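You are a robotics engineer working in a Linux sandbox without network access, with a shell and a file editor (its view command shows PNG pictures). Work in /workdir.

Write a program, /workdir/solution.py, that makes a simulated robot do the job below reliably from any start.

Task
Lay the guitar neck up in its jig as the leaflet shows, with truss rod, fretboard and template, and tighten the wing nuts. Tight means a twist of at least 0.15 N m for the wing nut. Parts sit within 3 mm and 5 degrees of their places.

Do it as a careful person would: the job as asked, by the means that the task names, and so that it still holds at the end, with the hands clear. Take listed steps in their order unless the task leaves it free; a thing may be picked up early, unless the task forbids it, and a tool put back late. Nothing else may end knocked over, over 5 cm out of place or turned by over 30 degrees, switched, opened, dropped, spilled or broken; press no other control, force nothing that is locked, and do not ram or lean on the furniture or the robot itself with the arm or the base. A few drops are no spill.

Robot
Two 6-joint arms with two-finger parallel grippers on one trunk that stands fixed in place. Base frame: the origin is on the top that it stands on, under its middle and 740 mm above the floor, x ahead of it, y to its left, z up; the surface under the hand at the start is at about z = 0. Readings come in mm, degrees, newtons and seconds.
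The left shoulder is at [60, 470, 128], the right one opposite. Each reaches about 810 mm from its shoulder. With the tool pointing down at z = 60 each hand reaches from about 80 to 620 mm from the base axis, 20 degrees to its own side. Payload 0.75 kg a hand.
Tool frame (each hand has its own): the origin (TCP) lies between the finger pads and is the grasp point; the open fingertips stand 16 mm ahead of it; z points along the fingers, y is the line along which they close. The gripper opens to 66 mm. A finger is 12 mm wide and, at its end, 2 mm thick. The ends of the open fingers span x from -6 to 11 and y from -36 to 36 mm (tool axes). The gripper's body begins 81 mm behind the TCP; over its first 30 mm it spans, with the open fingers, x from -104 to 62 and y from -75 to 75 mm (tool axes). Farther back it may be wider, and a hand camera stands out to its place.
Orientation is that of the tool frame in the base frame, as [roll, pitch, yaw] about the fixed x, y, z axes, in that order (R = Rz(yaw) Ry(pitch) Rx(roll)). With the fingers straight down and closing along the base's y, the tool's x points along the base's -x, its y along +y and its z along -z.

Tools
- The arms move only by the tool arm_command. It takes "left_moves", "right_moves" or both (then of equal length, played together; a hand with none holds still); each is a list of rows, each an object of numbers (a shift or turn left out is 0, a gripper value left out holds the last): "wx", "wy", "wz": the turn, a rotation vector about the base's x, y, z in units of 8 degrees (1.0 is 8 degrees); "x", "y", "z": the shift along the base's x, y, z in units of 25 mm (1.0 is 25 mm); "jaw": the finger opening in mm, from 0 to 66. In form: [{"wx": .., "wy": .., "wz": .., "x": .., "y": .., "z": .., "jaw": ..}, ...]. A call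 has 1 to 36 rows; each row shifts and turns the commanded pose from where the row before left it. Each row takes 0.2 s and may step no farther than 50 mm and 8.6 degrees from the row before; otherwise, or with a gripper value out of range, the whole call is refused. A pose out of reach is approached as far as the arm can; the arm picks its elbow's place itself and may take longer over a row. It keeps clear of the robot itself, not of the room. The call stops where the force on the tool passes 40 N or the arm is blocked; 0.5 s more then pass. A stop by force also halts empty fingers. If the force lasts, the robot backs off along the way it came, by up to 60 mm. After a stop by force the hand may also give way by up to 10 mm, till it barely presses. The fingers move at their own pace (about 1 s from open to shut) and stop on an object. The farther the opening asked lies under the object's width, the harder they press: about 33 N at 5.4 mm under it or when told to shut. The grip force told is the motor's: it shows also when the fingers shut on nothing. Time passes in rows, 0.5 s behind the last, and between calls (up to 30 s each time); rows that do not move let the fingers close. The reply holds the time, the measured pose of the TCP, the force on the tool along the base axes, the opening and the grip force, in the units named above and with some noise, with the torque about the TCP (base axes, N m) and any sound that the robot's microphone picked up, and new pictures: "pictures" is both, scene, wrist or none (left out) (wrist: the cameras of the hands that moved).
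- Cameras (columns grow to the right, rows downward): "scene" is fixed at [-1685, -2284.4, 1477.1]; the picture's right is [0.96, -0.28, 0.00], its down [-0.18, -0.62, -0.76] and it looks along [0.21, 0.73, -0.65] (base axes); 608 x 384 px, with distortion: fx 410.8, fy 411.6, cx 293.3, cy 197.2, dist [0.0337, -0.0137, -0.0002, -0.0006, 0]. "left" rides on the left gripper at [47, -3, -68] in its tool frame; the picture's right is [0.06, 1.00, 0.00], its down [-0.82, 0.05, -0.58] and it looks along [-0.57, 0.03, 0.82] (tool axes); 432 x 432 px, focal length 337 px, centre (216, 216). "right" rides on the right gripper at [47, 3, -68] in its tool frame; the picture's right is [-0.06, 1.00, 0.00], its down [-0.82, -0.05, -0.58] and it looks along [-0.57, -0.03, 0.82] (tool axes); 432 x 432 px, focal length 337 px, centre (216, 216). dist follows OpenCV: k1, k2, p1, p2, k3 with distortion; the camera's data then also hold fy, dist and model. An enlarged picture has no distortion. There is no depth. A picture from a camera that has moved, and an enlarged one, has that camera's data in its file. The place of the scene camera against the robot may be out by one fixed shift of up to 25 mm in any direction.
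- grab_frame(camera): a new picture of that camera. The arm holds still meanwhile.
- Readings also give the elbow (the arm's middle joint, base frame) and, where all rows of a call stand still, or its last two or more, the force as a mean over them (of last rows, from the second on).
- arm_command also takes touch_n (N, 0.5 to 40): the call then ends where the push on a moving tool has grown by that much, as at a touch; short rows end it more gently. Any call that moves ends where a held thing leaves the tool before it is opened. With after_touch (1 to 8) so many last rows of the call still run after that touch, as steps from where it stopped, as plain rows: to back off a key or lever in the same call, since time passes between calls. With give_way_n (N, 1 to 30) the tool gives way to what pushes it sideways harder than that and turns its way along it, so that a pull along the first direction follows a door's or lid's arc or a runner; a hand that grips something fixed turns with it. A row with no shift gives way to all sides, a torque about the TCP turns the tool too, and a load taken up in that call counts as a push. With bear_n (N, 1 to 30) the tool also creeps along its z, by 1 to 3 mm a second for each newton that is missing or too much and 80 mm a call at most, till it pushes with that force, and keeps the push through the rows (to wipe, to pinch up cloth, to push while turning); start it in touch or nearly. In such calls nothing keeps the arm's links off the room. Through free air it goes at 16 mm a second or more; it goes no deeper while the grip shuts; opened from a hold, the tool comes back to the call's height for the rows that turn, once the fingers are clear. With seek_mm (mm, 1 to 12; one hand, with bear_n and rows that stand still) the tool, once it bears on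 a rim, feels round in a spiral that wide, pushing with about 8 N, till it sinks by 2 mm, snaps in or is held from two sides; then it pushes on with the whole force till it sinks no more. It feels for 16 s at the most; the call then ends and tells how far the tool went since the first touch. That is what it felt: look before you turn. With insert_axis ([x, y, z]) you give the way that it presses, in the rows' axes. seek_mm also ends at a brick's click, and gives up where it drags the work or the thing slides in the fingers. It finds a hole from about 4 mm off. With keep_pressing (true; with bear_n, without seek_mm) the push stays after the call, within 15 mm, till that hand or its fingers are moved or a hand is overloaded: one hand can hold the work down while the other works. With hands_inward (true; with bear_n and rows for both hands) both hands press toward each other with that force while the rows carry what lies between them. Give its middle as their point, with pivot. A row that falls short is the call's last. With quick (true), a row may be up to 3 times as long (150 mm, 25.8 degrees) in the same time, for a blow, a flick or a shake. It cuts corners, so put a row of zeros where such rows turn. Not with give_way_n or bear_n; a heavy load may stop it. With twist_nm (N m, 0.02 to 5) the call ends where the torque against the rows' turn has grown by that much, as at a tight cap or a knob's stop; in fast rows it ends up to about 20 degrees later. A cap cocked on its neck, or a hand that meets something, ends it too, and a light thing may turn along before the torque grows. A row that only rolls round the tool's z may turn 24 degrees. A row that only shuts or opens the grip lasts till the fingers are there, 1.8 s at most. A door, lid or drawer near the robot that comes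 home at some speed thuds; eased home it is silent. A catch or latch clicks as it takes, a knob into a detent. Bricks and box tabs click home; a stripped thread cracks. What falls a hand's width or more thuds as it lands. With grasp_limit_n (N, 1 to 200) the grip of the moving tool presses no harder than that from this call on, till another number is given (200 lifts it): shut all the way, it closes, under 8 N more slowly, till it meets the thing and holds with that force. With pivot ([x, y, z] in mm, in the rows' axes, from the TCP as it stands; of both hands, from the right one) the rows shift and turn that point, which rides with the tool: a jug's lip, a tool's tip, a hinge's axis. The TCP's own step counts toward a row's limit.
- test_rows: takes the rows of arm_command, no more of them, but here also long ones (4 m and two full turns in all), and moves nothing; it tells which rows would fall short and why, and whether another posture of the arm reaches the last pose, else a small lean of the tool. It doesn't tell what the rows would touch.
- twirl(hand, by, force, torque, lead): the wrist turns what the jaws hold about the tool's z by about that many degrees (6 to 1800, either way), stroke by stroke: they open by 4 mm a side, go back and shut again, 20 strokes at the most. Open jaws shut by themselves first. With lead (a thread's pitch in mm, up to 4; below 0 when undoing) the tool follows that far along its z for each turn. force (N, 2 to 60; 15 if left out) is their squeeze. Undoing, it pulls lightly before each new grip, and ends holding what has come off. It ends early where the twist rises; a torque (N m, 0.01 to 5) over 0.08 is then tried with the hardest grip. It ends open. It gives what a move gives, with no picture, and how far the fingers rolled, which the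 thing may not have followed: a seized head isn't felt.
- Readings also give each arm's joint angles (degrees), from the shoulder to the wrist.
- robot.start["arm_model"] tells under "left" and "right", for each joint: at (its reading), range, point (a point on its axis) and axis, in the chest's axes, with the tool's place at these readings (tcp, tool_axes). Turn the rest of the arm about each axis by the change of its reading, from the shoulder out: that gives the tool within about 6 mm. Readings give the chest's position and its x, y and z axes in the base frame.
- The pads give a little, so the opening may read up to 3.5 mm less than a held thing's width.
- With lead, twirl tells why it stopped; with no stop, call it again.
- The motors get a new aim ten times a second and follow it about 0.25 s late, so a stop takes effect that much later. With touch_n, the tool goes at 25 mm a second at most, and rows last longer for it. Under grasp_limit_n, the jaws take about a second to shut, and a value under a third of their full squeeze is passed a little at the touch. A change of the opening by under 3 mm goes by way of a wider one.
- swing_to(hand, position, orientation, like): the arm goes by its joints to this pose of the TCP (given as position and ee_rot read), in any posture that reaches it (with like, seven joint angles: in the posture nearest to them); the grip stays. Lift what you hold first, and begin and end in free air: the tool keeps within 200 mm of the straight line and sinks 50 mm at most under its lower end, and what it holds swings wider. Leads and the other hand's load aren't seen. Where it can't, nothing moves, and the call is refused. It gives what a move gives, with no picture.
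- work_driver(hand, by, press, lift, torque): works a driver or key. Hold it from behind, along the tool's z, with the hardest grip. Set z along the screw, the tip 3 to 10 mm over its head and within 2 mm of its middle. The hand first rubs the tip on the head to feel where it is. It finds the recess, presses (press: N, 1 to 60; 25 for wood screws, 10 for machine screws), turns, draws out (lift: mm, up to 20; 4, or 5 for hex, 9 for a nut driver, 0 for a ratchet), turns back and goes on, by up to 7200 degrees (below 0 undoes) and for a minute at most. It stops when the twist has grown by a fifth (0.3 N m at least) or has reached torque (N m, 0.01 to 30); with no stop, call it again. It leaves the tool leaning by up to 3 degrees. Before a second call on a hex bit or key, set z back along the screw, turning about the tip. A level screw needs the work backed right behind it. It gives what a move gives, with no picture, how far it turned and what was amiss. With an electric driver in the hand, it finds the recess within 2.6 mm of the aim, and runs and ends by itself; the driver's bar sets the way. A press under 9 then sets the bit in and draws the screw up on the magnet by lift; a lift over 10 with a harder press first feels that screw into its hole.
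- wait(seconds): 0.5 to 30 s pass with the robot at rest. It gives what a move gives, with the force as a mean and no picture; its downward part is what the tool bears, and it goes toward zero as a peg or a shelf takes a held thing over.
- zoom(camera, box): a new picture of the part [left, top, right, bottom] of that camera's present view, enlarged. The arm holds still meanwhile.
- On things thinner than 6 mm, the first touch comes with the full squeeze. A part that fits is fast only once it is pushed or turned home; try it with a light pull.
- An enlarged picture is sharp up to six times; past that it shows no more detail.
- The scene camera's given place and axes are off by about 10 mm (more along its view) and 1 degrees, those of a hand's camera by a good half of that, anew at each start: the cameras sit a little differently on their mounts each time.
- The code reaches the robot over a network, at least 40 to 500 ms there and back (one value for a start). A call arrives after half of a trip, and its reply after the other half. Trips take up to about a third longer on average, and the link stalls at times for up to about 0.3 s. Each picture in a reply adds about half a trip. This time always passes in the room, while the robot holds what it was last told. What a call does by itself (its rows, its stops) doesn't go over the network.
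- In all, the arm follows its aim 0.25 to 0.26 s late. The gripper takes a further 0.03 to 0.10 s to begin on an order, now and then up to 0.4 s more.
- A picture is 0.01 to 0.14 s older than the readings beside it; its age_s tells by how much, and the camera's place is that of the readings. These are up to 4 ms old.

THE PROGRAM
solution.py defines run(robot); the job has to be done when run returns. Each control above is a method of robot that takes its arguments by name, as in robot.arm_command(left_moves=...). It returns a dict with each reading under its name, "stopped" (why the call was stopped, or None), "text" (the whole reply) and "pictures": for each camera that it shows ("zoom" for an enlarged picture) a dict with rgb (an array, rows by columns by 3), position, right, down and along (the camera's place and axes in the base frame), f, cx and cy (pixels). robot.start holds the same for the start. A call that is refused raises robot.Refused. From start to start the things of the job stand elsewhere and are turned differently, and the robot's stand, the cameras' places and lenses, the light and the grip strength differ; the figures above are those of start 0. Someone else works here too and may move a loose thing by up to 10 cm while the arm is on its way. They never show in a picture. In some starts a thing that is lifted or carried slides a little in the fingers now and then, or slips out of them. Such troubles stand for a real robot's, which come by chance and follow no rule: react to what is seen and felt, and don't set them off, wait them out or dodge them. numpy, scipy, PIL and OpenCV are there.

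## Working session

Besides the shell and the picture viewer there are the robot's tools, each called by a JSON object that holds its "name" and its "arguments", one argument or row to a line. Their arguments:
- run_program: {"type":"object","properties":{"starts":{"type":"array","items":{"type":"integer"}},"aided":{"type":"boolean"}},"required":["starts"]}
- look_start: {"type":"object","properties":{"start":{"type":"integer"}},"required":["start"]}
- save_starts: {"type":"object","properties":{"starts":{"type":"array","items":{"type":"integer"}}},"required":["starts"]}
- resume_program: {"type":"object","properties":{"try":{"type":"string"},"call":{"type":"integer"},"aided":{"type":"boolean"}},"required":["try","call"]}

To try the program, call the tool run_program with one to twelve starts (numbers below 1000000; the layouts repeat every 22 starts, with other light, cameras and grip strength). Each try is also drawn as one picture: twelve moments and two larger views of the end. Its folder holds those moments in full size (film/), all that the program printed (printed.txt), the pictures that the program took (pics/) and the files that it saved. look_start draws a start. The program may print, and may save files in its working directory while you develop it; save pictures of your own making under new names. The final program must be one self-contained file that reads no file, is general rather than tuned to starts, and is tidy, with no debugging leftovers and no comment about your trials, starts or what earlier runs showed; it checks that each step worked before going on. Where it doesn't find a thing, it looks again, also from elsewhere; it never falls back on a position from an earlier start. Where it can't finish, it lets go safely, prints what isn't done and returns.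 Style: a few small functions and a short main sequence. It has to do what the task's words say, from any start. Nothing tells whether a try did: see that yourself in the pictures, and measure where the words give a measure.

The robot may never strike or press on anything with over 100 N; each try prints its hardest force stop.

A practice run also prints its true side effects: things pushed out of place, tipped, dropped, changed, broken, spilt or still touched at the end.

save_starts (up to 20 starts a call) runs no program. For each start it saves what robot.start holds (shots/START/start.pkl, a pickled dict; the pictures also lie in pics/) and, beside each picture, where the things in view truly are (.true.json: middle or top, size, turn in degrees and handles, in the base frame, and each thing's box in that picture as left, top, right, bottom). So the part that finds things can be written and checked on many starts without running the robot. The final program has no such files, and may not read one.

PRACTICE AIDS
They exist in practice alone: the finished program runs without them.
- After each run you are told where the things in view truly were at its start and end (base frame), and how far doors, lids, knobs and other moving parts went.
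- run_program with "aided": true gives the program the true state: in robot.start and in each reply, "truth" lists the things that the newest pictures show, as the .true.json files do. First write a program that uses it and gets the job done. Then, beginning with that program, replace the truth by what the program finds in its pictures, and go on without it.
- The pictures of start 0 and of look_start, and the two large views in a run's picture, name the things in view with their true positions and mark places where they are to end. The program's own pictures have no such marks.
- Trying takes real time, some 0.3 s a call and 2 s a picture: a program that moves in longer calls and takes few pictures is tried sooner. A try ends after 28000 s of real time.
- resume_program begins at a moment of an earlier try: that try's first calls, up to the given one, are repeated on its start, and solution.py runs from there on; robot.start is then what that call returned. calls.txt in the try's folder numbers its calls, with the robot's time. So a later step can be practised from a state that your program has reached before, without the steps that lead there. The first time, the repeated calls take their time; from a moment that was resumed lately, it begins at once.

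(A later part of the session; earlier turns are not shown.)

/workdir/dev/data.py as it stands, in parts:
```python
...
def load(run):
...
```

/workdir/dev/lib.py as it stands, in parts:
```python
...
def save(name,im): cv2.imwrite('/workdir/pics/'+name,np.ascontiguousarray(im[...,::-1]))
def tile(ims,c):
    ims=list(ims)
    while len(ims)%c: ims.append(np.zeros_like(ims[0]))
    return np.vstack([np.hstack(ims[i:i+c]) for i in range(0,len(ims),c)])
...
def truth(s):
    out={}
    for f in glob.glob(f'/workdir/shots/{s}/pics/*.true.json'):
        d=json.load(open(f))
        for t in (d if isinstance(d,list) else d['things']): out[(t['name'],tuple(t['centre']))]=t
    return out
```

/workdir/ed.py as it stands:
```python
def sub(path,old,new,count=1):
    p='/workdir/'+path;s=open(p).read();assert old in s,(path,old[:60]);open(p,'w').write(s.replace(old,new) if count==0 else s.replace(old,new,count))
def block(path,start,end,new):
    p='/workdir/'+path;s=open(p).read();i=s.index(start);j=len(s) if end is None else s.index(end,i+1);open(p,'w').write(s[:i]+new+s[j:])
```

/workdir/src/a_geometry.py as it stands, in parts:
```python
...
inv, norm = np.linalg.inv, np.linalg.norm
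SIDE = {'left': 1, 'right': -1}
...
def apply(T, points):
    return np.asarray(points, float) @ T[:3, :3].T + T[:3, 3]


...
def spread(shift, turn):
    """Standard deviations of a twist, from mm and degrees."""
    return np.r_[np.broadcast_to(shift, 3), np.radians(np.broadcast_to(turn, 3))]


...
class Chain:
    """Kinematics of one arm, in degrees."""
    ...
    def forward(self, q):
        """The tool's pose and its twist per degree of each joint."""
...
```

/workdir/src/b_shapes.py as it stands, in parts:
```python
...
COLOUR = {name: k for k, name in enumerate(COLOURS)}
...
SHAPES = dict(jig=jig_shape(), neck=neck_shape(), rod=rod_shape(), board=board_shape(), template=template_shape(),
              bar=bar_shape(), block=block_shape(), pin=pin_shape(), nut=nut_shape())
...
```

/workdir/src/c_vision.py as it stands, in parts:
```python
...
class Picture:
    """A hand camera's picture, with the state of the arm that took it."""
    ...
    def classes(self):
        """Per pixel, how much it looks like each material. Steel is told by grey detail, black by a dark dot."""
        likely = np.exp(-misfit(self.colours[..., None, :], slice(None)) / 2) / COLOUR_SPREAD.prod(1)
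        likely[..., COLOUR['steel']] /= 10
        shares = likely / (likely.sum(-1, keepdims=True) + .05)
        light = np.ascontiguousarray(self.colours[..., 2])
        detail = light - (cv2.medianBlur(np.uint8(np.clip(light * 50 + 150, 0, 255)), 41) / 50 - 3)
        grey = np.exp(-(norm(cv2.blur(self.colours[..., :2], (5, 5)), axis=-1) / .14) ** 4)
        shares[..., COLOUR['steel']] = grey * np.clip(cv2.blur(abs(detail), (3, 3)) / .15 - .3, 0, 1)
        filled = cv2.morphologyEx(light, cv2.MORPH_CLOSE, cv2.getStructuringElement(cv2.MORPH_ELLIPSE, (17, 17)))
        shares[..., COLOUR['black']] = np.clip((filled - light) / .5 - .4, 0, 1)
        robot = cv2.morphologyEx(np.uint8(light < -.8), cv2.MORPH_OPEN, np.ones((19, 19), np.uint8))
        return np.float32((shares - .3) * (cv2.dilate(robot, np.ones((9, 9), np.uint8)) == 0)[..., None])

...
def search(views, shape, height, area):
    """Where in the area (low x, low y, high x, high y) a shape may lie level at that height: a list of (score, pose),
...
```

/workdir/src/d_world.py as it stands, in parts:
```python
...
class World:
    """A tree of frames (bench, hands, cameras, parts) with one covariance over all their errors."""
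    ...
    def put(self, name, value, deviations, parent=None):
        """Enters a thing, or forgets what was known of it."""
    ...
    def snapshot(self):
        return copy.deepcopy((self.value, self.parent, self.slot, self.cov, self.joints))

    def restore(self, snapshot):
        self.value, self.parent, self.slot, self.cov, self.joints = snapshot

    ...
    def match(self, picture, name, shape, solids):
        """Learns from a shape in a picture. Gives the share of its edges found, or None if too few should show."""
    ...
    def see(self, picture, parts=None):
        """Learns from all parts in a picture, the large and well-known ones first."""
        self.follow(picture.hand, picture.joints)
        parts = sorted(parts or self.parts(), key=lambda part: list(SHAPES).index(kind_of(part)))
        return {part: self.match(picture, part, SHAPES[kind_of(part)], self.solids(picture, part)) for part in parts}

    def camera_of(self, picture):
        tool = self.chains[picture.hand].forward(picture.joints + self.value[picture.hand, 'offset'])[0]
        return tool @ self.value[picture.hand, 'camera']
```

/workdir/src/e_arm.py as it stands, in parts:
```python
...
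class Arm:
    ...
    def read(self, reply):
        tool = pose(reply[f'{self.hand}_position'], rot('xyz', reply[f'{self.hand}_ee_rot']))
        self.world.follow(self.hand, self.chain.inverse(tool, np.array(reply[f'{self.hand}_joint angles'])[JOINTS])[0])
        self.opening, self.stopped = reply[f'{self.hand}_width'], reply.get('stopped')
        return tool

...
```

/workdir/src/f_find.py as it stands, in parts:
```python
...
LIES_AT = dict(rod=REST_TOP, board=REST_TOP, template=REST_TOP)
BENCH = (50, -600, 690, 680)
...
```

```bash
cd /workdir && awk '/^\[(5[0-9]|6[0-9]|7[0-9]|80) /' runs/012_start0/printed.txt | cut -c1-260; python3 - <<'E'
exec(open('/workdir/dev/lib.py').read())
st=pickle.load(open('/workdir/shots/0/start.pkl','rb'));c=Chain(st,'left')
print(c.points,c.axes,c.limits,c.home)
for e in (0,2,5,10,15,20,25):
    q=np.array([0,60,e,0,70,0.]);T=c.forward(q)[0];print(e,norm(apply(T,[0,0,-200])-c.points[1]))
E
```

```text
[53 102s] look left jig:0.46 neck:0.99 rod:1.00 board:0.93 bar 0:1.00 block:0.06
[55 106s] look left jig:0.89 rod:0.87 board:0.91 block:0.05 pin 0:0.14
[58 112s] settle left [ 0.15 -0.07  0.16 -0.05  0.06 -0.26] lag [-0.11  0.38  0.12 -0.27  0.05 -0.02]
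[59 114s] lower 9.8 tool [467.2  350.7   33.04] give [-0.   -0.67  0.45 -0.08 -0.02  0.24] F [0.3, -0.2, 1.8] M [0.04, 0.07, 0.02] w 24.3
[60 115s] jaw 0 tool [466.9  350.8   32.54] give [-0.3  -0.57 -0.05 -0.08 -0.02  0.24] F [1.0, 0.5, 5.3] M [-0.03, 0.1, -0.08] w 5.2
[61 117s] lower -40.0 tool [461.82 352.63  57.6 ] give [ -5.6    1.14 -15.28   0.52   2.16   0.08] F [1.1, 0.0, -5.3] M [-0.06, -0.06, -0.07] w 5.2
[61 117s] TAKE rod True
[62 117s] look left jig:0.34 rod:0.87 board:0.49 rod in hand moved [-0.06  0.01 -0.96 -0.88  0.27 -0.16]
[64 122s] look left jig:0.91 neck:1.00 rod:0.97 rod in hand moved [ 0.18 -0.18 -1.82 -0.33 -2.04  0.25]
[66 125s] look right jig:0.57 neck:0.66 rod:0.39 board:0.17 template:1.00 bar 0:1.00 block:0.12 rod in hand moved [-0.05  0.07  1.17 -0.12  0.79 -0.05]
[67 128s] settle left [ 0.38 -0.56 -0.39  0.14  0.01  0.16] lag [-0.2   0.2   0.31 -0.17 -0.04 -0.33]
[68 128s] look left jig:1.00 neck:1.00 rod:0.98 rod in hand moved [-0.14 -0.03 -0.48  0.06  0.01  0.02]
[69 128s] look right jig:0.43 neck:0.70 rod:0.57 board:1.00 bar 0:1.00 block:0.11 rod in hand moved [ 0.4   0.01  0.87  0.06 -0.    0.  ]
[70 132s] settle left [-0.07 -0.07  0.03 -0.19 -0.12 -0.11] lag [-0.17  0.33  0.14 -0.26  0.22 -0.14]
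[71 134s] lower 10.0 tool [363.32 253.79  57.09] give [-0.17 -0.72  4.68 -0.1  -0.09  0.1 ] F [-0.5, 2.1, 12.0] M [0.05, 0.15, -0.08] w 5.2
[72 135s] lower 0.0 tool [363.31 253.77  57.09] give [-0.16 -0.72  4.68 -0.2  -0.09  0.1 ] F [-0.8, 1.5, 12.5] M [0.07, 0.14, -0.1] w 5.2
[73 143s] felt tool [363.7  253.64  57.06] give [ 0.24 -0.81  4.69 -0.52 -0.47  0.41] F [-3.6, 3.3, 9.2] M [-0.14, -0.07, -0.02] w 5.2
[73 143s] INSERT rod True [ 0.36 -0.94  1.66 -0.35 -0.35  0.5 ]
[74 143s] look left jig:1.00 neck:1.00 rod:0.95 rod in hand moved [-0.02 -0.06 -1.44 -0.05  1.7   0.43]
[74 143s] held at [0.7  0.41 3.03 0.42 1.41 0.04]
[75 145s] jaw 24 tool [361.22 251.91  57.26] give [-2.48 -2.51  4.78 -0.4  -0.08  0.  ] F [-4.4, 2.3, 11.7] M [0.08, 0.05, 0.1] w 23.6
[76 147s] lower -60.0 tool [358.3  254.11 101.56] give [ -5.79  -0.26 -11.34   0.76   1.48  -0.14] F [-0.1, -0.1, -3.7] M [-0.07, -0.02, 0.08] w 24.2
[77 149s] jaw 66 tool [358.88 253.9  103.18] give [-5.2  -0.46 -9.73  0.66  1.58 -0.15] F [0.2, -1.2, -2.7] M [0.01, -0.06, 0.06] w 65.8
[78 149s] look left jig:0.63 neck:1.00 rod:0.14 bar 0:1.00
[80 152s] look left jig:0.73 neck:0.97 rod:0.81 template:1.00 bar 0:1.00
[80 152s] PLACED rod [0.55 0.65 2.83 0.67 1.75 0.02]
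[80 152s] CHECKPOINT rod cpu 61
[80 152s] plan pin 0 (483.0,266.8,9.0 yaw 0.88 tilt 0.00) ('left', '(0.0,0.0,33.5 yaw 0.00 tilt 0.00)', '(349.0,80.4,26.0 yaw -90.00 tilt 0.11)')
[[ 60.  470.   79.9]
 [ 60.  470.  127.9]
 [136.2 376.4 409. ]
 [260.1 224.3 448.1]
 [322.1 148.3 467.6]
 [320.6 149.9 362.9]] [[ 0.    0.   -1.  ]
 [ 0.78  0.63  0.  ]
 [ 0.78  0.63  0.  ]
 [-0.62  0.76 -0.2 ]
 [ 0.78  0.63 -0.  ]
 [ 0.01 -0.02  1.  ]] [[-175.  175.]
 [-104.   70.]
 [   2.  178.]
 [-175.  175.]
 [-105.  126.]
 [-175.  175.]] [ 50.83  12.02  66.7    0.05 102.47  50.46]
0 602.8992282826712
2 603.8429460923998
5 604.9136020014859
10 605.776602730922
15 605.4865872110464
20 604.0441076669023
25 601.4519107607728
```

View /workdir/runs/012_start0/film.png

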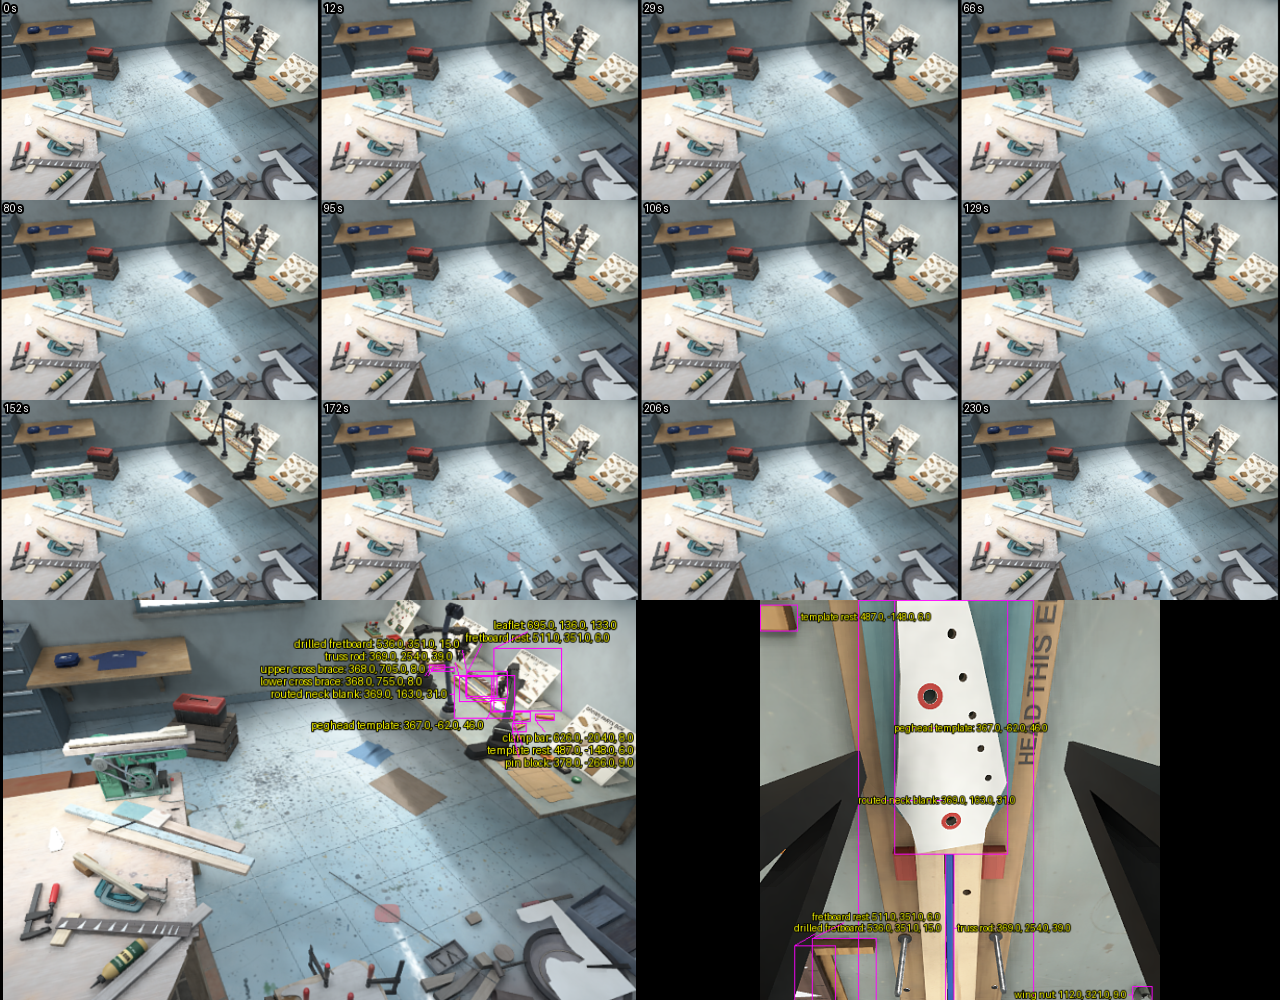

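```bash
cd /workdir && ls runs | tr '\n' ' '; cat > dev/sv.py <<'E'
exec(open('/workdir/dev/lib.py').read())
def load(path):
    d=pickle.load(open(path,'rb'));st=d[-1];ch={h:Chain(st,h) for h in SIDE}
    w=World(ch,{h:ch[h].home.copy() for h in SIDE});P=[]
    for (data,op,bench),h,q in d[:-1]:
        p=Picture(data,h,q,op,bench);p.rgb=data['rgb'];P.append(p)
    return w,P
E
cat > dev/w2.py <<'E'
exec(open('/workdir/dev/sv.py').read())
ims=[]
for f in ['012_start4/survey_22.pkl','012_start0/survey_22.pkl']:
    w,P=load('/workdir/runs/'+f)
    for k in (5,6,7,8):
        p=P[k];ims.append(p.rgb[::-1,::-1])
    for k in (5,6,7,8):
        p=P[k];c=p.classes()+.3
        ims.append(np.uint8(np.clip(np.dstack([c[...,COLOUR['white']]+c[...,COLOUR['pine']],c[...,COLOUR['white']]+c[...,COLOUR['wood']]+c[...,COLOUR['bench']]*.3,c[...,COLOUR['white']]+c[...,COLOUR['brass']]+c[...,COLOUR['bench']]*.3]),0,1)*255)[::-1,::-1])
save('a.png',tile(ims,4))
E
python3 dev/w2.py
```

```text
002_start1 004_start0 005_start0 005_start1 005_start10 005_start2 005_start3 005_start4 005_start5 005_start6 005_start7 005_start8 005_start9 006_start0 006_start22 006_start44 006_start66 007_start2 008_start2 008_start5 009_start2 009_start5 010_start2 011_start2 011_start5 012_start0 012_start2 012_start4 012_start8 
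```

View /workdir/pics/a.png

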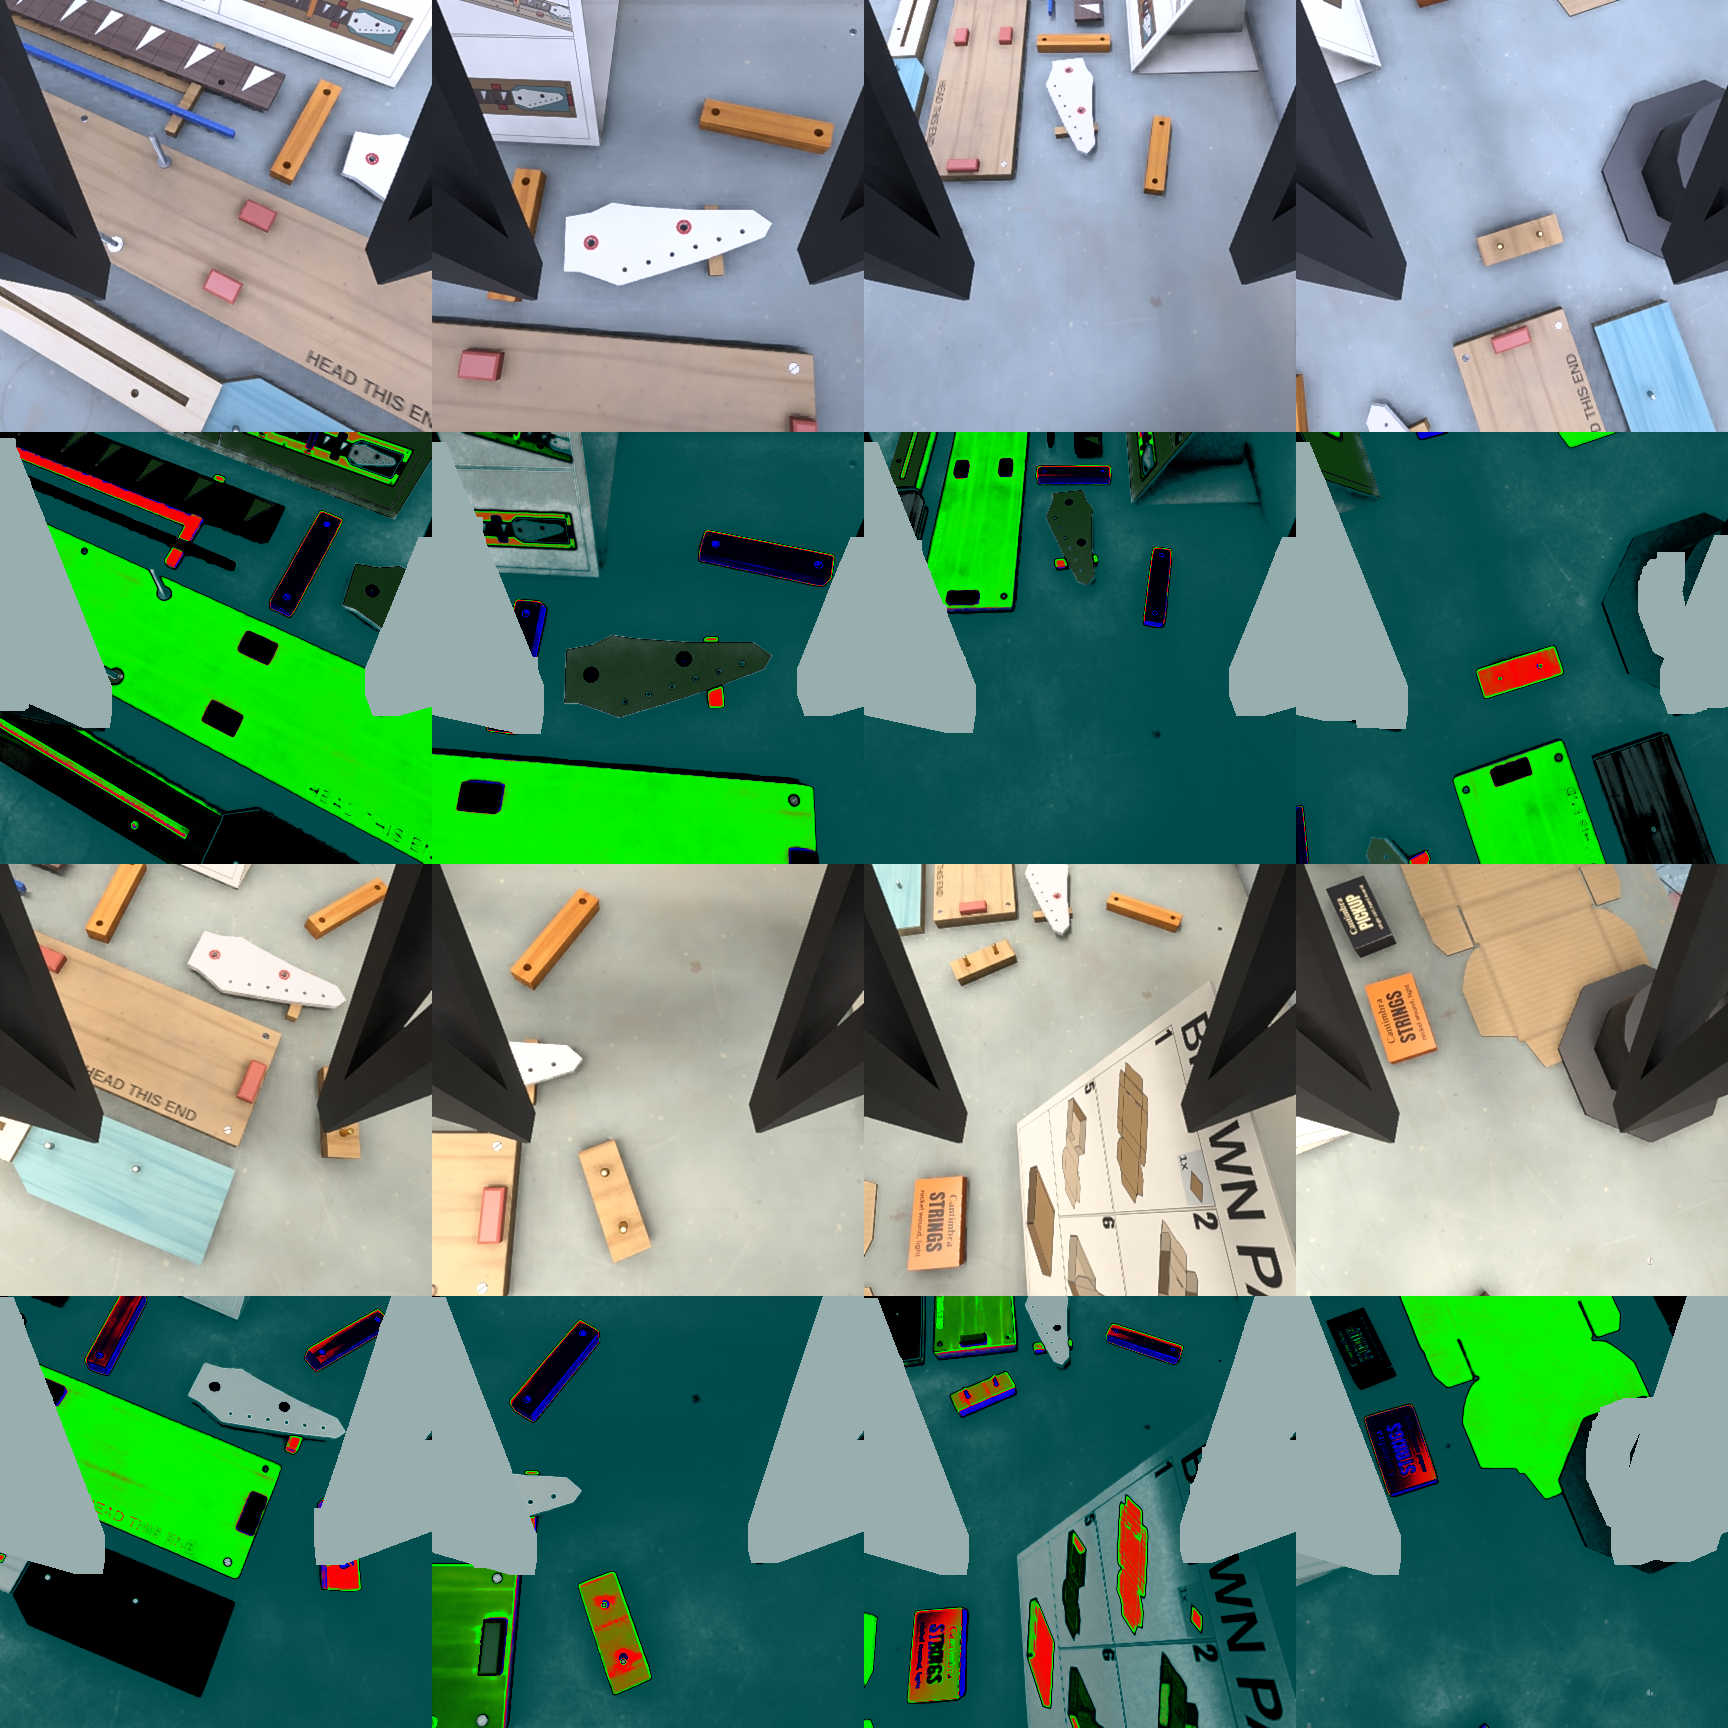

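```bash
cd /workdir && python3 - <<'E'
from ed import *
sub('src/c_vision.py',"""        light = np.ascontiguousarray(self.colours[..., 2])
""","""        for alike in ([COLOUR['wood'], COLOUR['pine']], [COLOUR['white'], COLOUR['maple']]):
            shares[..., alike] = shares[..., alike].sum(-1, keepdims=True)
        light = np.ascontiguousarray(self.colours[..., 2])
""")
E
cat > dev/w3.py <<'E'
exec(open('/workdir/dev/sv.py').read())
import sys
for f in sys.argv[1:]:
    w,P=load('/workdir/runs/'+f);print(f)
    for p in P[::3]: w.match(p,p.hand,p.fingers,[])
    for kind in ['jig','neck','board','rod','template','block','bar','nut']:
        t=time.time();views=[(p,w.camera_of(p)) for p in P];c=search(views,SHAPES[kind],LIES_AT.get(kind,0),BENCH);t=time.time()-t
        out=[]
        for k,(s,T) in enumerate(c[:8 if kind=='nut' else 4 if kind=='bar' else 3]):
            b=w.snapshot();d=dict(jig=(20,3),nut=(6,15)).get(kind,(6,4));w.put(kind,T,spread([d[0],d[0],.1],[.03,.03,d[1]]))
            sh=[w.see(p,[kind])[kind] for p in P]
            out.append(f"{s:.2f}:({T[0,3]:.0f},{T[1,3]:.0f})["+','.join(f'{x:.2f}' for x in sh if x is not None)+']')
            if k==0: keep=w.snapshot()
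            w.restore(b)
        if kind not in('bar','nut'): w.restore(keep)
        print(f'  {kind} {t:.1f}s',' '.join(out))
E
export OMP_NUM_THREADS=1; (python3 dev/w3.py 012_start0/survey_22.pkl 012_start2/survey_22.pkl 012_start8/survey_22.pkl > /tmp/o1 &  python3 dev/w3.py 012_start4/survey_22.pkl 012_start4/survey_44.pkl 012_start8/survey_44.pkl > /tmp/o2; wait); cat /tmp/o1 /tmp/o2
```

```text
012_start0/survey_22.pkl
  jig 8.8s 0.53:(365,149)[0.30,0.41,0.45,0.39,0.39,0.92,0.24,0.75,1.00] 0.46:(376,338)[0.03,0.11,0.05,0.12,0.04,0.03,0.04] 0.44:(368,170)[0.76,0.58,0.73,0.83,0.38,0.92,0.29,0.62,1.00]
  neck 2.7s 0.87:(232,135)[0.42,1.00,1.00,0.72,0.73,0.55,1.00] 0.68:(232,110)[0.21,1.00,1.00,0.62,0.73,0.56,1.00] 0.67:(228,156)[0.06,1.00,0.09,0.07,0.90,0.56,1.00]
  board 1.5s 0.65:(536,352)[0.97,0.88,0.77] 0.50:(536,412)[0.06,0.08,0.05] 0.43:(536,247)[0.02,0.17,0.14,0.00]
  rod 2.1s 0.96:(466,348)[1.00,0.96,0.93,1.00] 0.77:(466,324)[0.19,1.00,0.08,1.00] 0.76:(466,247)[0.07,1.00,0.15,0.18,0.04]
  template 1.2s 0.44:(478,-150)[1.00,1.00,1.00,1.00] 0.37:(233,80)[0.00,0.05] 0.36:(230,376)[0.00,0.00]
  block 2.4s 0.93:(375,-269)[1.00,1.00,0.85] 0.82:(544,-522)[0.28] 0.74:(542,-545)[0.32]
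  bar 1.8s 0.94:(512,46)[1.00,0.74] 0.87:(616,-208)[1.00,0.83,1.00] 0.68:(489,46)[1.00,0.74] 0.64:(534,49)[1.00,0.74]
  nut 5.8s 0.94:(398,609)[0.70] 0.89:(107,321)[0.19,0.23] 0.87:(180,530)[0.61] 0.84:(342,554)[0.51,0.63] 0.73:(642,-594)[0.23] 0.73:(456,-76)[0.19,0.18] 0.71:(642,-560)[0.35] 0.71:(424,514)[0.22]
012_start2/survey_22.pkl
  jig 7.7s 0.59:(372,-22)[0.78,0.62,0.70,1.00,0.76,0.69,0.45,0.58,0.98,0.77] 0.41:(372,163)[0.11,0.10,0.14,0.03,0.10,0.21] 0.32:(368,2)[0.03,0.05,0.09,0.10,0.09,0.08,0.46]
  neck 3.3s 0.72:(222,-78)[1.00,0.90,1.00,1.00,1.00,1.00,0.48,1.00] 0.54:(222,-58)[0.12,0.42,0.06,0.08,0.09,0.13,0.06,0.05] 0.52:(225,-106)[0.16,0.24,0.13,0.06,1.00,0.80,1.00]
  board 2.0s 0.76:(519,138)[0.86,0.75,0.58,0.68] 0.47:(519,79)[0.15,0.04,0.07,0.02,0.10] 0.45:(522,198)[0.02,0.16,0.05]
  rod 2.4s 0.96:(456,135)[1.00,0.98,0.82,1.00] 0.77:(456,184)[0.09,0.50,0.26,0.06,0.09] 0.77:(456,48)[0.55,0.22,0.41,0.33,0.13]
  template 1.2s 0.76:(491,-348)[1.00,1.00,1.00] 0.29:(488,-329)[1.00,1.00,1.00] 0.26:(497,-298)[0.04,0.10]
  block 2.6s 0.98:(362,-435)[1.00,1.00,1.00,1.00] 0.73:(644,621)[0.24] 0.62:(324,270)[0.08,0.05,0.07,0.14,0.08]
  bar 2.2s 0.93:(545,-218)[0.91,1.00,1.00] 0.83:(508,-154)[1.00,1.00,1.00,1.00] 0.64:(567,-213)[0.90,1.00,1.00] 0.62:(522,-222)[0.90,1.00,1.00]
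  nut 7.4s 0.96:(347,351)[0.29,0.24,0.28,0.50] 0.92:(246,336)[0.25,0.24,0.58] 0.91:(194,404)[0.51,0.61] 0.90:(280,450)[0.71,0.28] 0.74:(497,-84)[0.12] 0.74:(262,-226)[0.14] 0.71:(512,-426)[] 0.71:(484,-406)[0.20]
012_start8/survey_22.pkl
  jig 9.8s 0.72:(365,-40)[0.47,0.53,0.75,1.00,0.86,0.90,0.51,0.08,1.00,0.77] 0.43:(365,156)[0.08,0.05,0.20,0.03,0.25,0.08,0.03,0.06,0.38] 0.30:(414,-33)[0.61,0.53,0.71,1.00,0.77,0.75,0.47,0.12,1.00,0.56]
  neck 3.8s 0.90:(172,-16)[1.00,1.00,0.90,1.00,1.00,1.00] 0.71:(176,-40)[1.00,1.00,0.90,1.00,1.00,1.00] 0.71:(172,6)[1.00,1.00,0.93,1.00,1.00,1.00]
  board 2.5s 0.80:(526,132)[0.88,0.83,0.65,0.76] 0.46:(522,188)[0.17,0.01,0.12,0.00,0.05] 0.46:(530,72)[0.08,0.03,0.09,0.04,0.10,0.11]
  rod 2.2s 0.97:(463,124)[1.00,0.91,0.67,1.00] 0.75:(463,100)[0.10,0.19,0.62,0.21] 0.73:(466,51)[0.49,0.16,0.42,0.33,0.11]
  template 1.4s 0.76:(576,-342)[1.00,1.00] 0.33:(189,-194)[0.00] 0.32:(179,-61)[0.00]
  block 2.5s 0.99:(340,-459)[1.00,1.00,0.90,1.00] 0.74:(642,621)[0.16] 0.66:(420,-335)[0.04,0.10,0.07]
  bar 1.5s 0.93:(517,-211)[1.00,1.00] 0.92:(510,-156)[1.00,1.00,1.00,1.00] 0.64:(531,-159)[1.00,1.00,1.00,1.00] 0.64:(486,-156)[0.43,0.19,0.27,0.11]
  nut 6.9s 0.96:(280,474)[0.60,0.60] 0.95:(330,405)[0.67,0.54,0.83,0.48] 0.88:(383,452)[0.70,0.60,0.47,0.41] 0.76:(460,466)[0.10,0.09] 0.73:(376,-434)[0.11,0.23] 0.73:(202,160)[0.14] 0.73:(188,309)[] 0.72:(515,-92)[]
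012_start4/survey_22.pkl
  jig 9.2s 0.44:(330,-44)[0.20,0.26,0.82,0.15,0.65,0.59,0.08,0.13,1.00,0.82] 0.34:(326,149)[0.22,0.07,0.12,0.02,0.05,0.10,0.06,0.07] 0.31:(326,-22)[0.61,0.43,0.48,0.13,0.59,0.60,0.13,0.12,1.00,0.83]
  neck 2.4s 0.84:(190,-26)[1.00,1.00,1.00,1.00,1.00,1.00,0.64,1.00] 0.67:(190,-2)[1.00,1.00,0.06,0.11,1.00,1.00,0.67,0.98] 0.65:(186,-58)[1.00,1.00,0.10,0.10,0.04,0.57,0.65,1.00]
  board 2.0s 0.81:(480,138)[0.85,0.72,0.40,0.73,0.78] 0.51:(480,191)[0.02,0.03,0.20,0.03,0.04] 0.48:(484,26)[0.09,0.17,0.02,0.07,0.04]
  rod 2.0s 0.97:(418,138)[1.00,1.00,1.00,0.80,0.87] 0.75:(418,110)[0.75,0.09,0.64,0.24,0.35] 0.73:(418,65)[0.32,0.34,0.32,0.18,0.14]
  template 1.1s 0.75:(463,-269)[0.14,1.00,0.48] 0.39:(192,213)[0.10,0.00] 0.37:(311,635)[0.03,0.03]
  block 2.3s 0.99:(273,-469)[1.00,1.00] 0.87:(587,615)[0.27] 0.68:(281,268)[0.04,0.07,0.07,0.08]
  bar 1.6s 0.94:(574,-352)[1.00,1.00] 0.93:(461,-138)[1.00,1.00,1.00,1.00] 0.64:(579,-331)[1.00,0.49] 0.63:(482,-138)[1.00,1.00,1.00,1.00]
  nut 5.1s 0.96:(74,126)[0.80] 0.96:(302,384)[0.77,0.64,0.70] 0.94:(72,195)[0.50] 0.90:(342,430)[0.12,0.20,0.40,0.54] 0.78:(221,-354)[0.42] 0.77:(101,366)[0.20] 0.75:(227,-184)[0.19] 0.73:(164,-356)[0.35]
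012_start4/survey_44.pkl
  jig 6.8s 0.52:(334,-30)[0.53,0.74,1.00,0.93,0.52,0.95,1.00,0.94] 0.38:(330,156)[0.28,0.02,0.07,0.03,0.10,0.10,0.00,0.05] 0.29:(334,-236)[0.06,0.07,0.09,0.02,0.03,0.12,0.10]
  neck 3.1s 0.78:(190,-26)[1.00,1.00,1.00,1.00,0.60,1.00,1.00,1.00] 0.62:(190,-5)[0.98,1.00,1.00,1.00,0.60,1.00,1.00,1.00] 0.59:(190,16)[0.13,0.05,0.05,0.18,0.14,0.05,0.05,0.04]
  board 2.2s 0.81:(480,138)[0.64,1.00,0.71,1.00,0.66,0.89,0.97,0.67] 0.52:(480,191)[0.01,0.04,0.04,0.33,0.09,0.24,0.75,0.09] 0.45:(484,76)[0.05,0.12,0.03,0.03,0.10,0.04]
  rod 2.2s 0.92:(418,135)[0.97,1.00,0.88,1.00,1.00,1.00,1.00] 0.70:(418,156)[0.94,0.24,0.07,0.10,0.13,0.23,0.11] 0.69:(418,110)[0.14,0.11,1.00,1.00,0.24]
  template 1.5s 0.65:(459,-269)[1.00,0.85,0.04] 0.40:(192,213)[0.00] 0.35:(192,181)[]
  block 2.3s 0.99:(273,-467)[1.00,1.00,1.00] 0.66:(364,-339)[0.04,0.06,0.04,0.05] 0.64:(613,621)[0.18]
  bar 1.8s 0.92:(571,-352)[1.00,1.00,1.00] 0.91:(461,-138)[1.00,1.00,1.00,1.00] 0.65:(576,-331)[1.00,1.00,1.00] 0.62:(437,-138)[1.00,1.00,1.00,1.00]
  nut 7.5s 0.98:(300,384)[0.79,0.64] 0.97:(335,440)[0.31,0.41,0.35] 0.96:(72,195)[0.39,0.64] 0.95:(72,126)[0.40,0.75] 0.79:(314,-484)[0.24] 0.74:(418,344)[0.18,0.15,0.23] 0.74:(221,-354)[0.30] 0.73:(490,-266)[]
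012_start8/survey_44.pkl
  jig 8.9s 0.55:(362,-47)[0.73,0.78,1.00,0.77,0.18,0.77,1.00,0.98] 0.39:(365,146)[0.22,0.02,0.07,0.04,0.12,0.15,0.19,0.08] 0.39:(365,-26)[0.89,0.76,1.00,0.77,0.37,0.72,0.93,0.98]
  neck 3.7s 0.89:(172,-16)[0.96,1.00,1.00,0.87,0.97,1.00,1.00,1.00] 0.69:(176,-40)[0.96,1.00,1.00,0.87,0.97,1.00,1.00,1.00] 0.68:(172,9)[0.96,1.00,1.00,0.87,0.97,1.00,1.00,1.00]
  board 2.2s 0.82:(526,132)[0.85,1.00,0.85,0.80,0.86,0.89,0.75] 0.50:(522,191)[0.03,0.05,0.04,0.21,0.32] 0.45:(530,68)[0.02,0.05,0.08,0.03,0.04,0.10]
  rod 2.3s 0.81:(463,124)[0.94,0.93,0.66,0.96,0.93,1.00,0.97] 0.72:(463,82)[0.90,0.09,0.09,0.12,0.28,0.10] 0.70:(463,48)[0.07,0.24,0.71,0.21,0.19,0.31]
  template 1.4s 0.74:(573,-345)[1.00,1.00,1.00] 0.39:(195,-257)[0.08] 0.32:(179,-46)[]
  block 2.2s 0.99:(340,-459)[1.00,1.00,1.00] 0.74:(662,606)[0.24] 0.67:(685,635)[0.34]
  bar 1.5s 0.92:(515,-211)[1.00,1.00,1.00] 0.91:(510,-156)[1.00,1.00,1.00] 0.64:(536,-211)[1.00,1.00,1.00] 0.63:(531,-159)[1.00,1.00,1.00]
  nut 8.1s 0.93:(280,474)[0.20,0.44,0.53] 0.92:(329,406)[0.66,0.65,0.53] 0.86:(460,468)[0.19,0.33] 0.77:(382,452)[0.27] 0.74:(389,-460)[] 0.72:(227,-340)[] 0.71:(557,-426)[0.30] 0.69:(383,-440)[0.22]
```

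```bash
cd /workdir && python3 - <<'E'
exec(open('/workdir/dev/lib.py').read())
for s in (0,4,9,17):
    for k,v in truth(s).items():
        if k[0].startswith(('leaf','clamp','wing','fretboard r','template r')): print(s,{a:b for a,b in v.items() if a!='box'})
E
```

```text
0 {'name': 'clamp bar', 'centre': [626.0, -204.0, 8.0], 'size': [24.0, 116.0, 16.0], 'yaw': 58.0, 'tilt': 0, 'foot_top_z': [0.0, 16.0]}
0 {'name': 'clamp bar', 'centre': [515.0, 47.0, 8.0], 'size': [24.0, 116.0, 16.0], 'yaw': -86.0, 'tilt': 0, 'foot_top_z': [0.0, 16.0]}
0 {'name': 'template rest', 'centre': [487.0, -148.0, 6.0], 'size': [92.0, 60.0, 12.0], 'yaw': -90.0, 'tilt': 0, 'foot_top_z': [0.0, 12.0]}
0 {'name': 'fretboard rest', 'centre': [511.0, 351.0, 6.0], 'size': [312.0, 120.0, 12.0], 'yaw': -90.0, 'tilt': 0, 'foot_top_z': [0.0, 12.0]}
0 {'name': 'leaflet', 'centre': [695.0, 136.0, 133.0], 'size': [420.0, 193.0, 265.0], 'yaw': -91.0, 'tilt': 0, 'foot_top_z': [0.0, 265.0]}
4 {'name': 'clamp bar', 'centre': [460.0, -140.0, 8.0], 'size': [24.0, 116.0, 16.0], 'yaw': -92.0, 'tilt': 0, 'foot_top_z': [0.0, 16.0]}
4 {'name': 'clamp bar', 'centre': [574.0, -353.0, 8.0], 'size': [24.0, 116.0, 16.0], 'yaw': -11.0, 'tilt': 0, 'foot_top_z': [0.0, 16.0]}
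4 {'name': 'template rest', 'centre': [460.0, -270.0, 6.0], 'size': [92.0, 60.0, 12.0], 'yaw': -84.0, 'tilt': 0, 'foot_top_z': [0.0, 12.0]}
4 {'name': 'fretboard rest', 'centre': [456.0, 136.0, 6.0], 'size': [312.0, 120.0, 12.0], 'yaw': -89.0, 'tilt': 0, 'foot_top_z': [0.0, 12.0]}
4 {'name': 'leaflet', 'centre': [646.0, 7.0, 133.0], 'size': [420.0, 193.0, 265.0], 'yaw': -90.0, 'tilt': 0, 'foot_top_z': [0.0, 265.0]}
9 {'name': 'clamp bar', 'centre': [507.0, -117.0, 8.0], 'size': [24.0, 116.0, 16.0], 'yaw': -92.0, 'tilt': 0, 'foot_top_z': [0.0, 16.0]}
9 {'name': 'clamp bar', 'centre': [507.0, -194.0, 8.0], 'size': [24.0, 116.0, 16.0], 'yaw': -84.0, 'tilt': 0, 'foot_top_z': [0.0, 16.0]}
9 {'name': 'wing nut', 'centre': [357.0, 337.0, 9.0], 'size': [34.0, 14.0, 18.0], 'yaw': 167.0, 'tilt': 0, 'foot_top_z': [0.0, 18.0]}
9 {'name': 'wing nut', 'centre': [481.0, 437.0, 9.0], 'size': [34.0, 14.0, 18.0], 'yaw': -60.0, 'tilt': 0, 'foot_top_z': [0.0, 18.0]}
9 {'name': 'wing nut', 'centre': [301.0, 410.0, 9.0], 'size': [34.0, 14.0, 18.0], 'yaw': -162.0, 'tilt': 0, 'foot_top_z': [0.0, 18.0]}
9 {'name': 'wing nut', 'centre': [341.0, 455.0, 9.0], 'size': [34.0, 14.0, 18.0], 'yaw': 33.0, 'tilt': 0, 'foot_top_z': [0.0, 18.0]}
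9 {'name': 'fretboard rest', 'centre': [512.0, 147.0, 6.0], 'size': [312.0, 120.0, 12.0], 'yaw': -93.0, 'tilt': 0, 'foot_top_z': [0.0, 12.0]}
9 {'name': 'leaflet', 'centre': [692.0, -30.0, 133.0], 'size': [420.0, 193.0, 265.0], 'yaw': -90.0, 'tilt': 0, 'foot_top_z': [0.0, 265.0]}
17 {'name': 'clamp bar', 'centre': [508.0, -157.0, 8.0], 'size': [24.0, 116.0, 16.0], 'yaw': -95.0, 'tilt': 0, 'foot_top_z': [0.0, 16.0]}
17 {'name': 'clamp bar', 'centre': [260.0, -146.0, 8.0], 'size': [24.0, 116.0, 16.0], 'yaw': 178.0, 'tilt': 0, 'foot_top_z': [0.0, 16.0]}
17 {'name': 'wing nut', 'centre': [608.0, 231.0, 9.0], 'size': [34.0, 14.0, 18.0], 'yaw': 64.0, 'tilt': 0, 'foot_top_z': [0.0, 18.0]}
17 {'name': 'fretboard rest', 'centre': [503.0, 130.0, 6.0], 'size': [312.0, 120.0, 12.0], 'yaw': -90.0, 'tilt': 0, 'foot_top_z': [0.0, 12.0]}
17 {'name': 'template rest', 'centre': [511.0, -341.0, 6.0], 'size': [92.0, 60.0, 12.0], 'yaw': -111.0, 'tilt': 0, 'foot_top_z': [0.0, 12.0]}
17 {'name': 'leaflet', 'centre': [692.0, -30.0, 133.0], 'size': [420.0, 193.0, 265.0], 'yaw': -90.0, 'tilt': 0, 'foot_top_z': [0.0, 265.0]}
```

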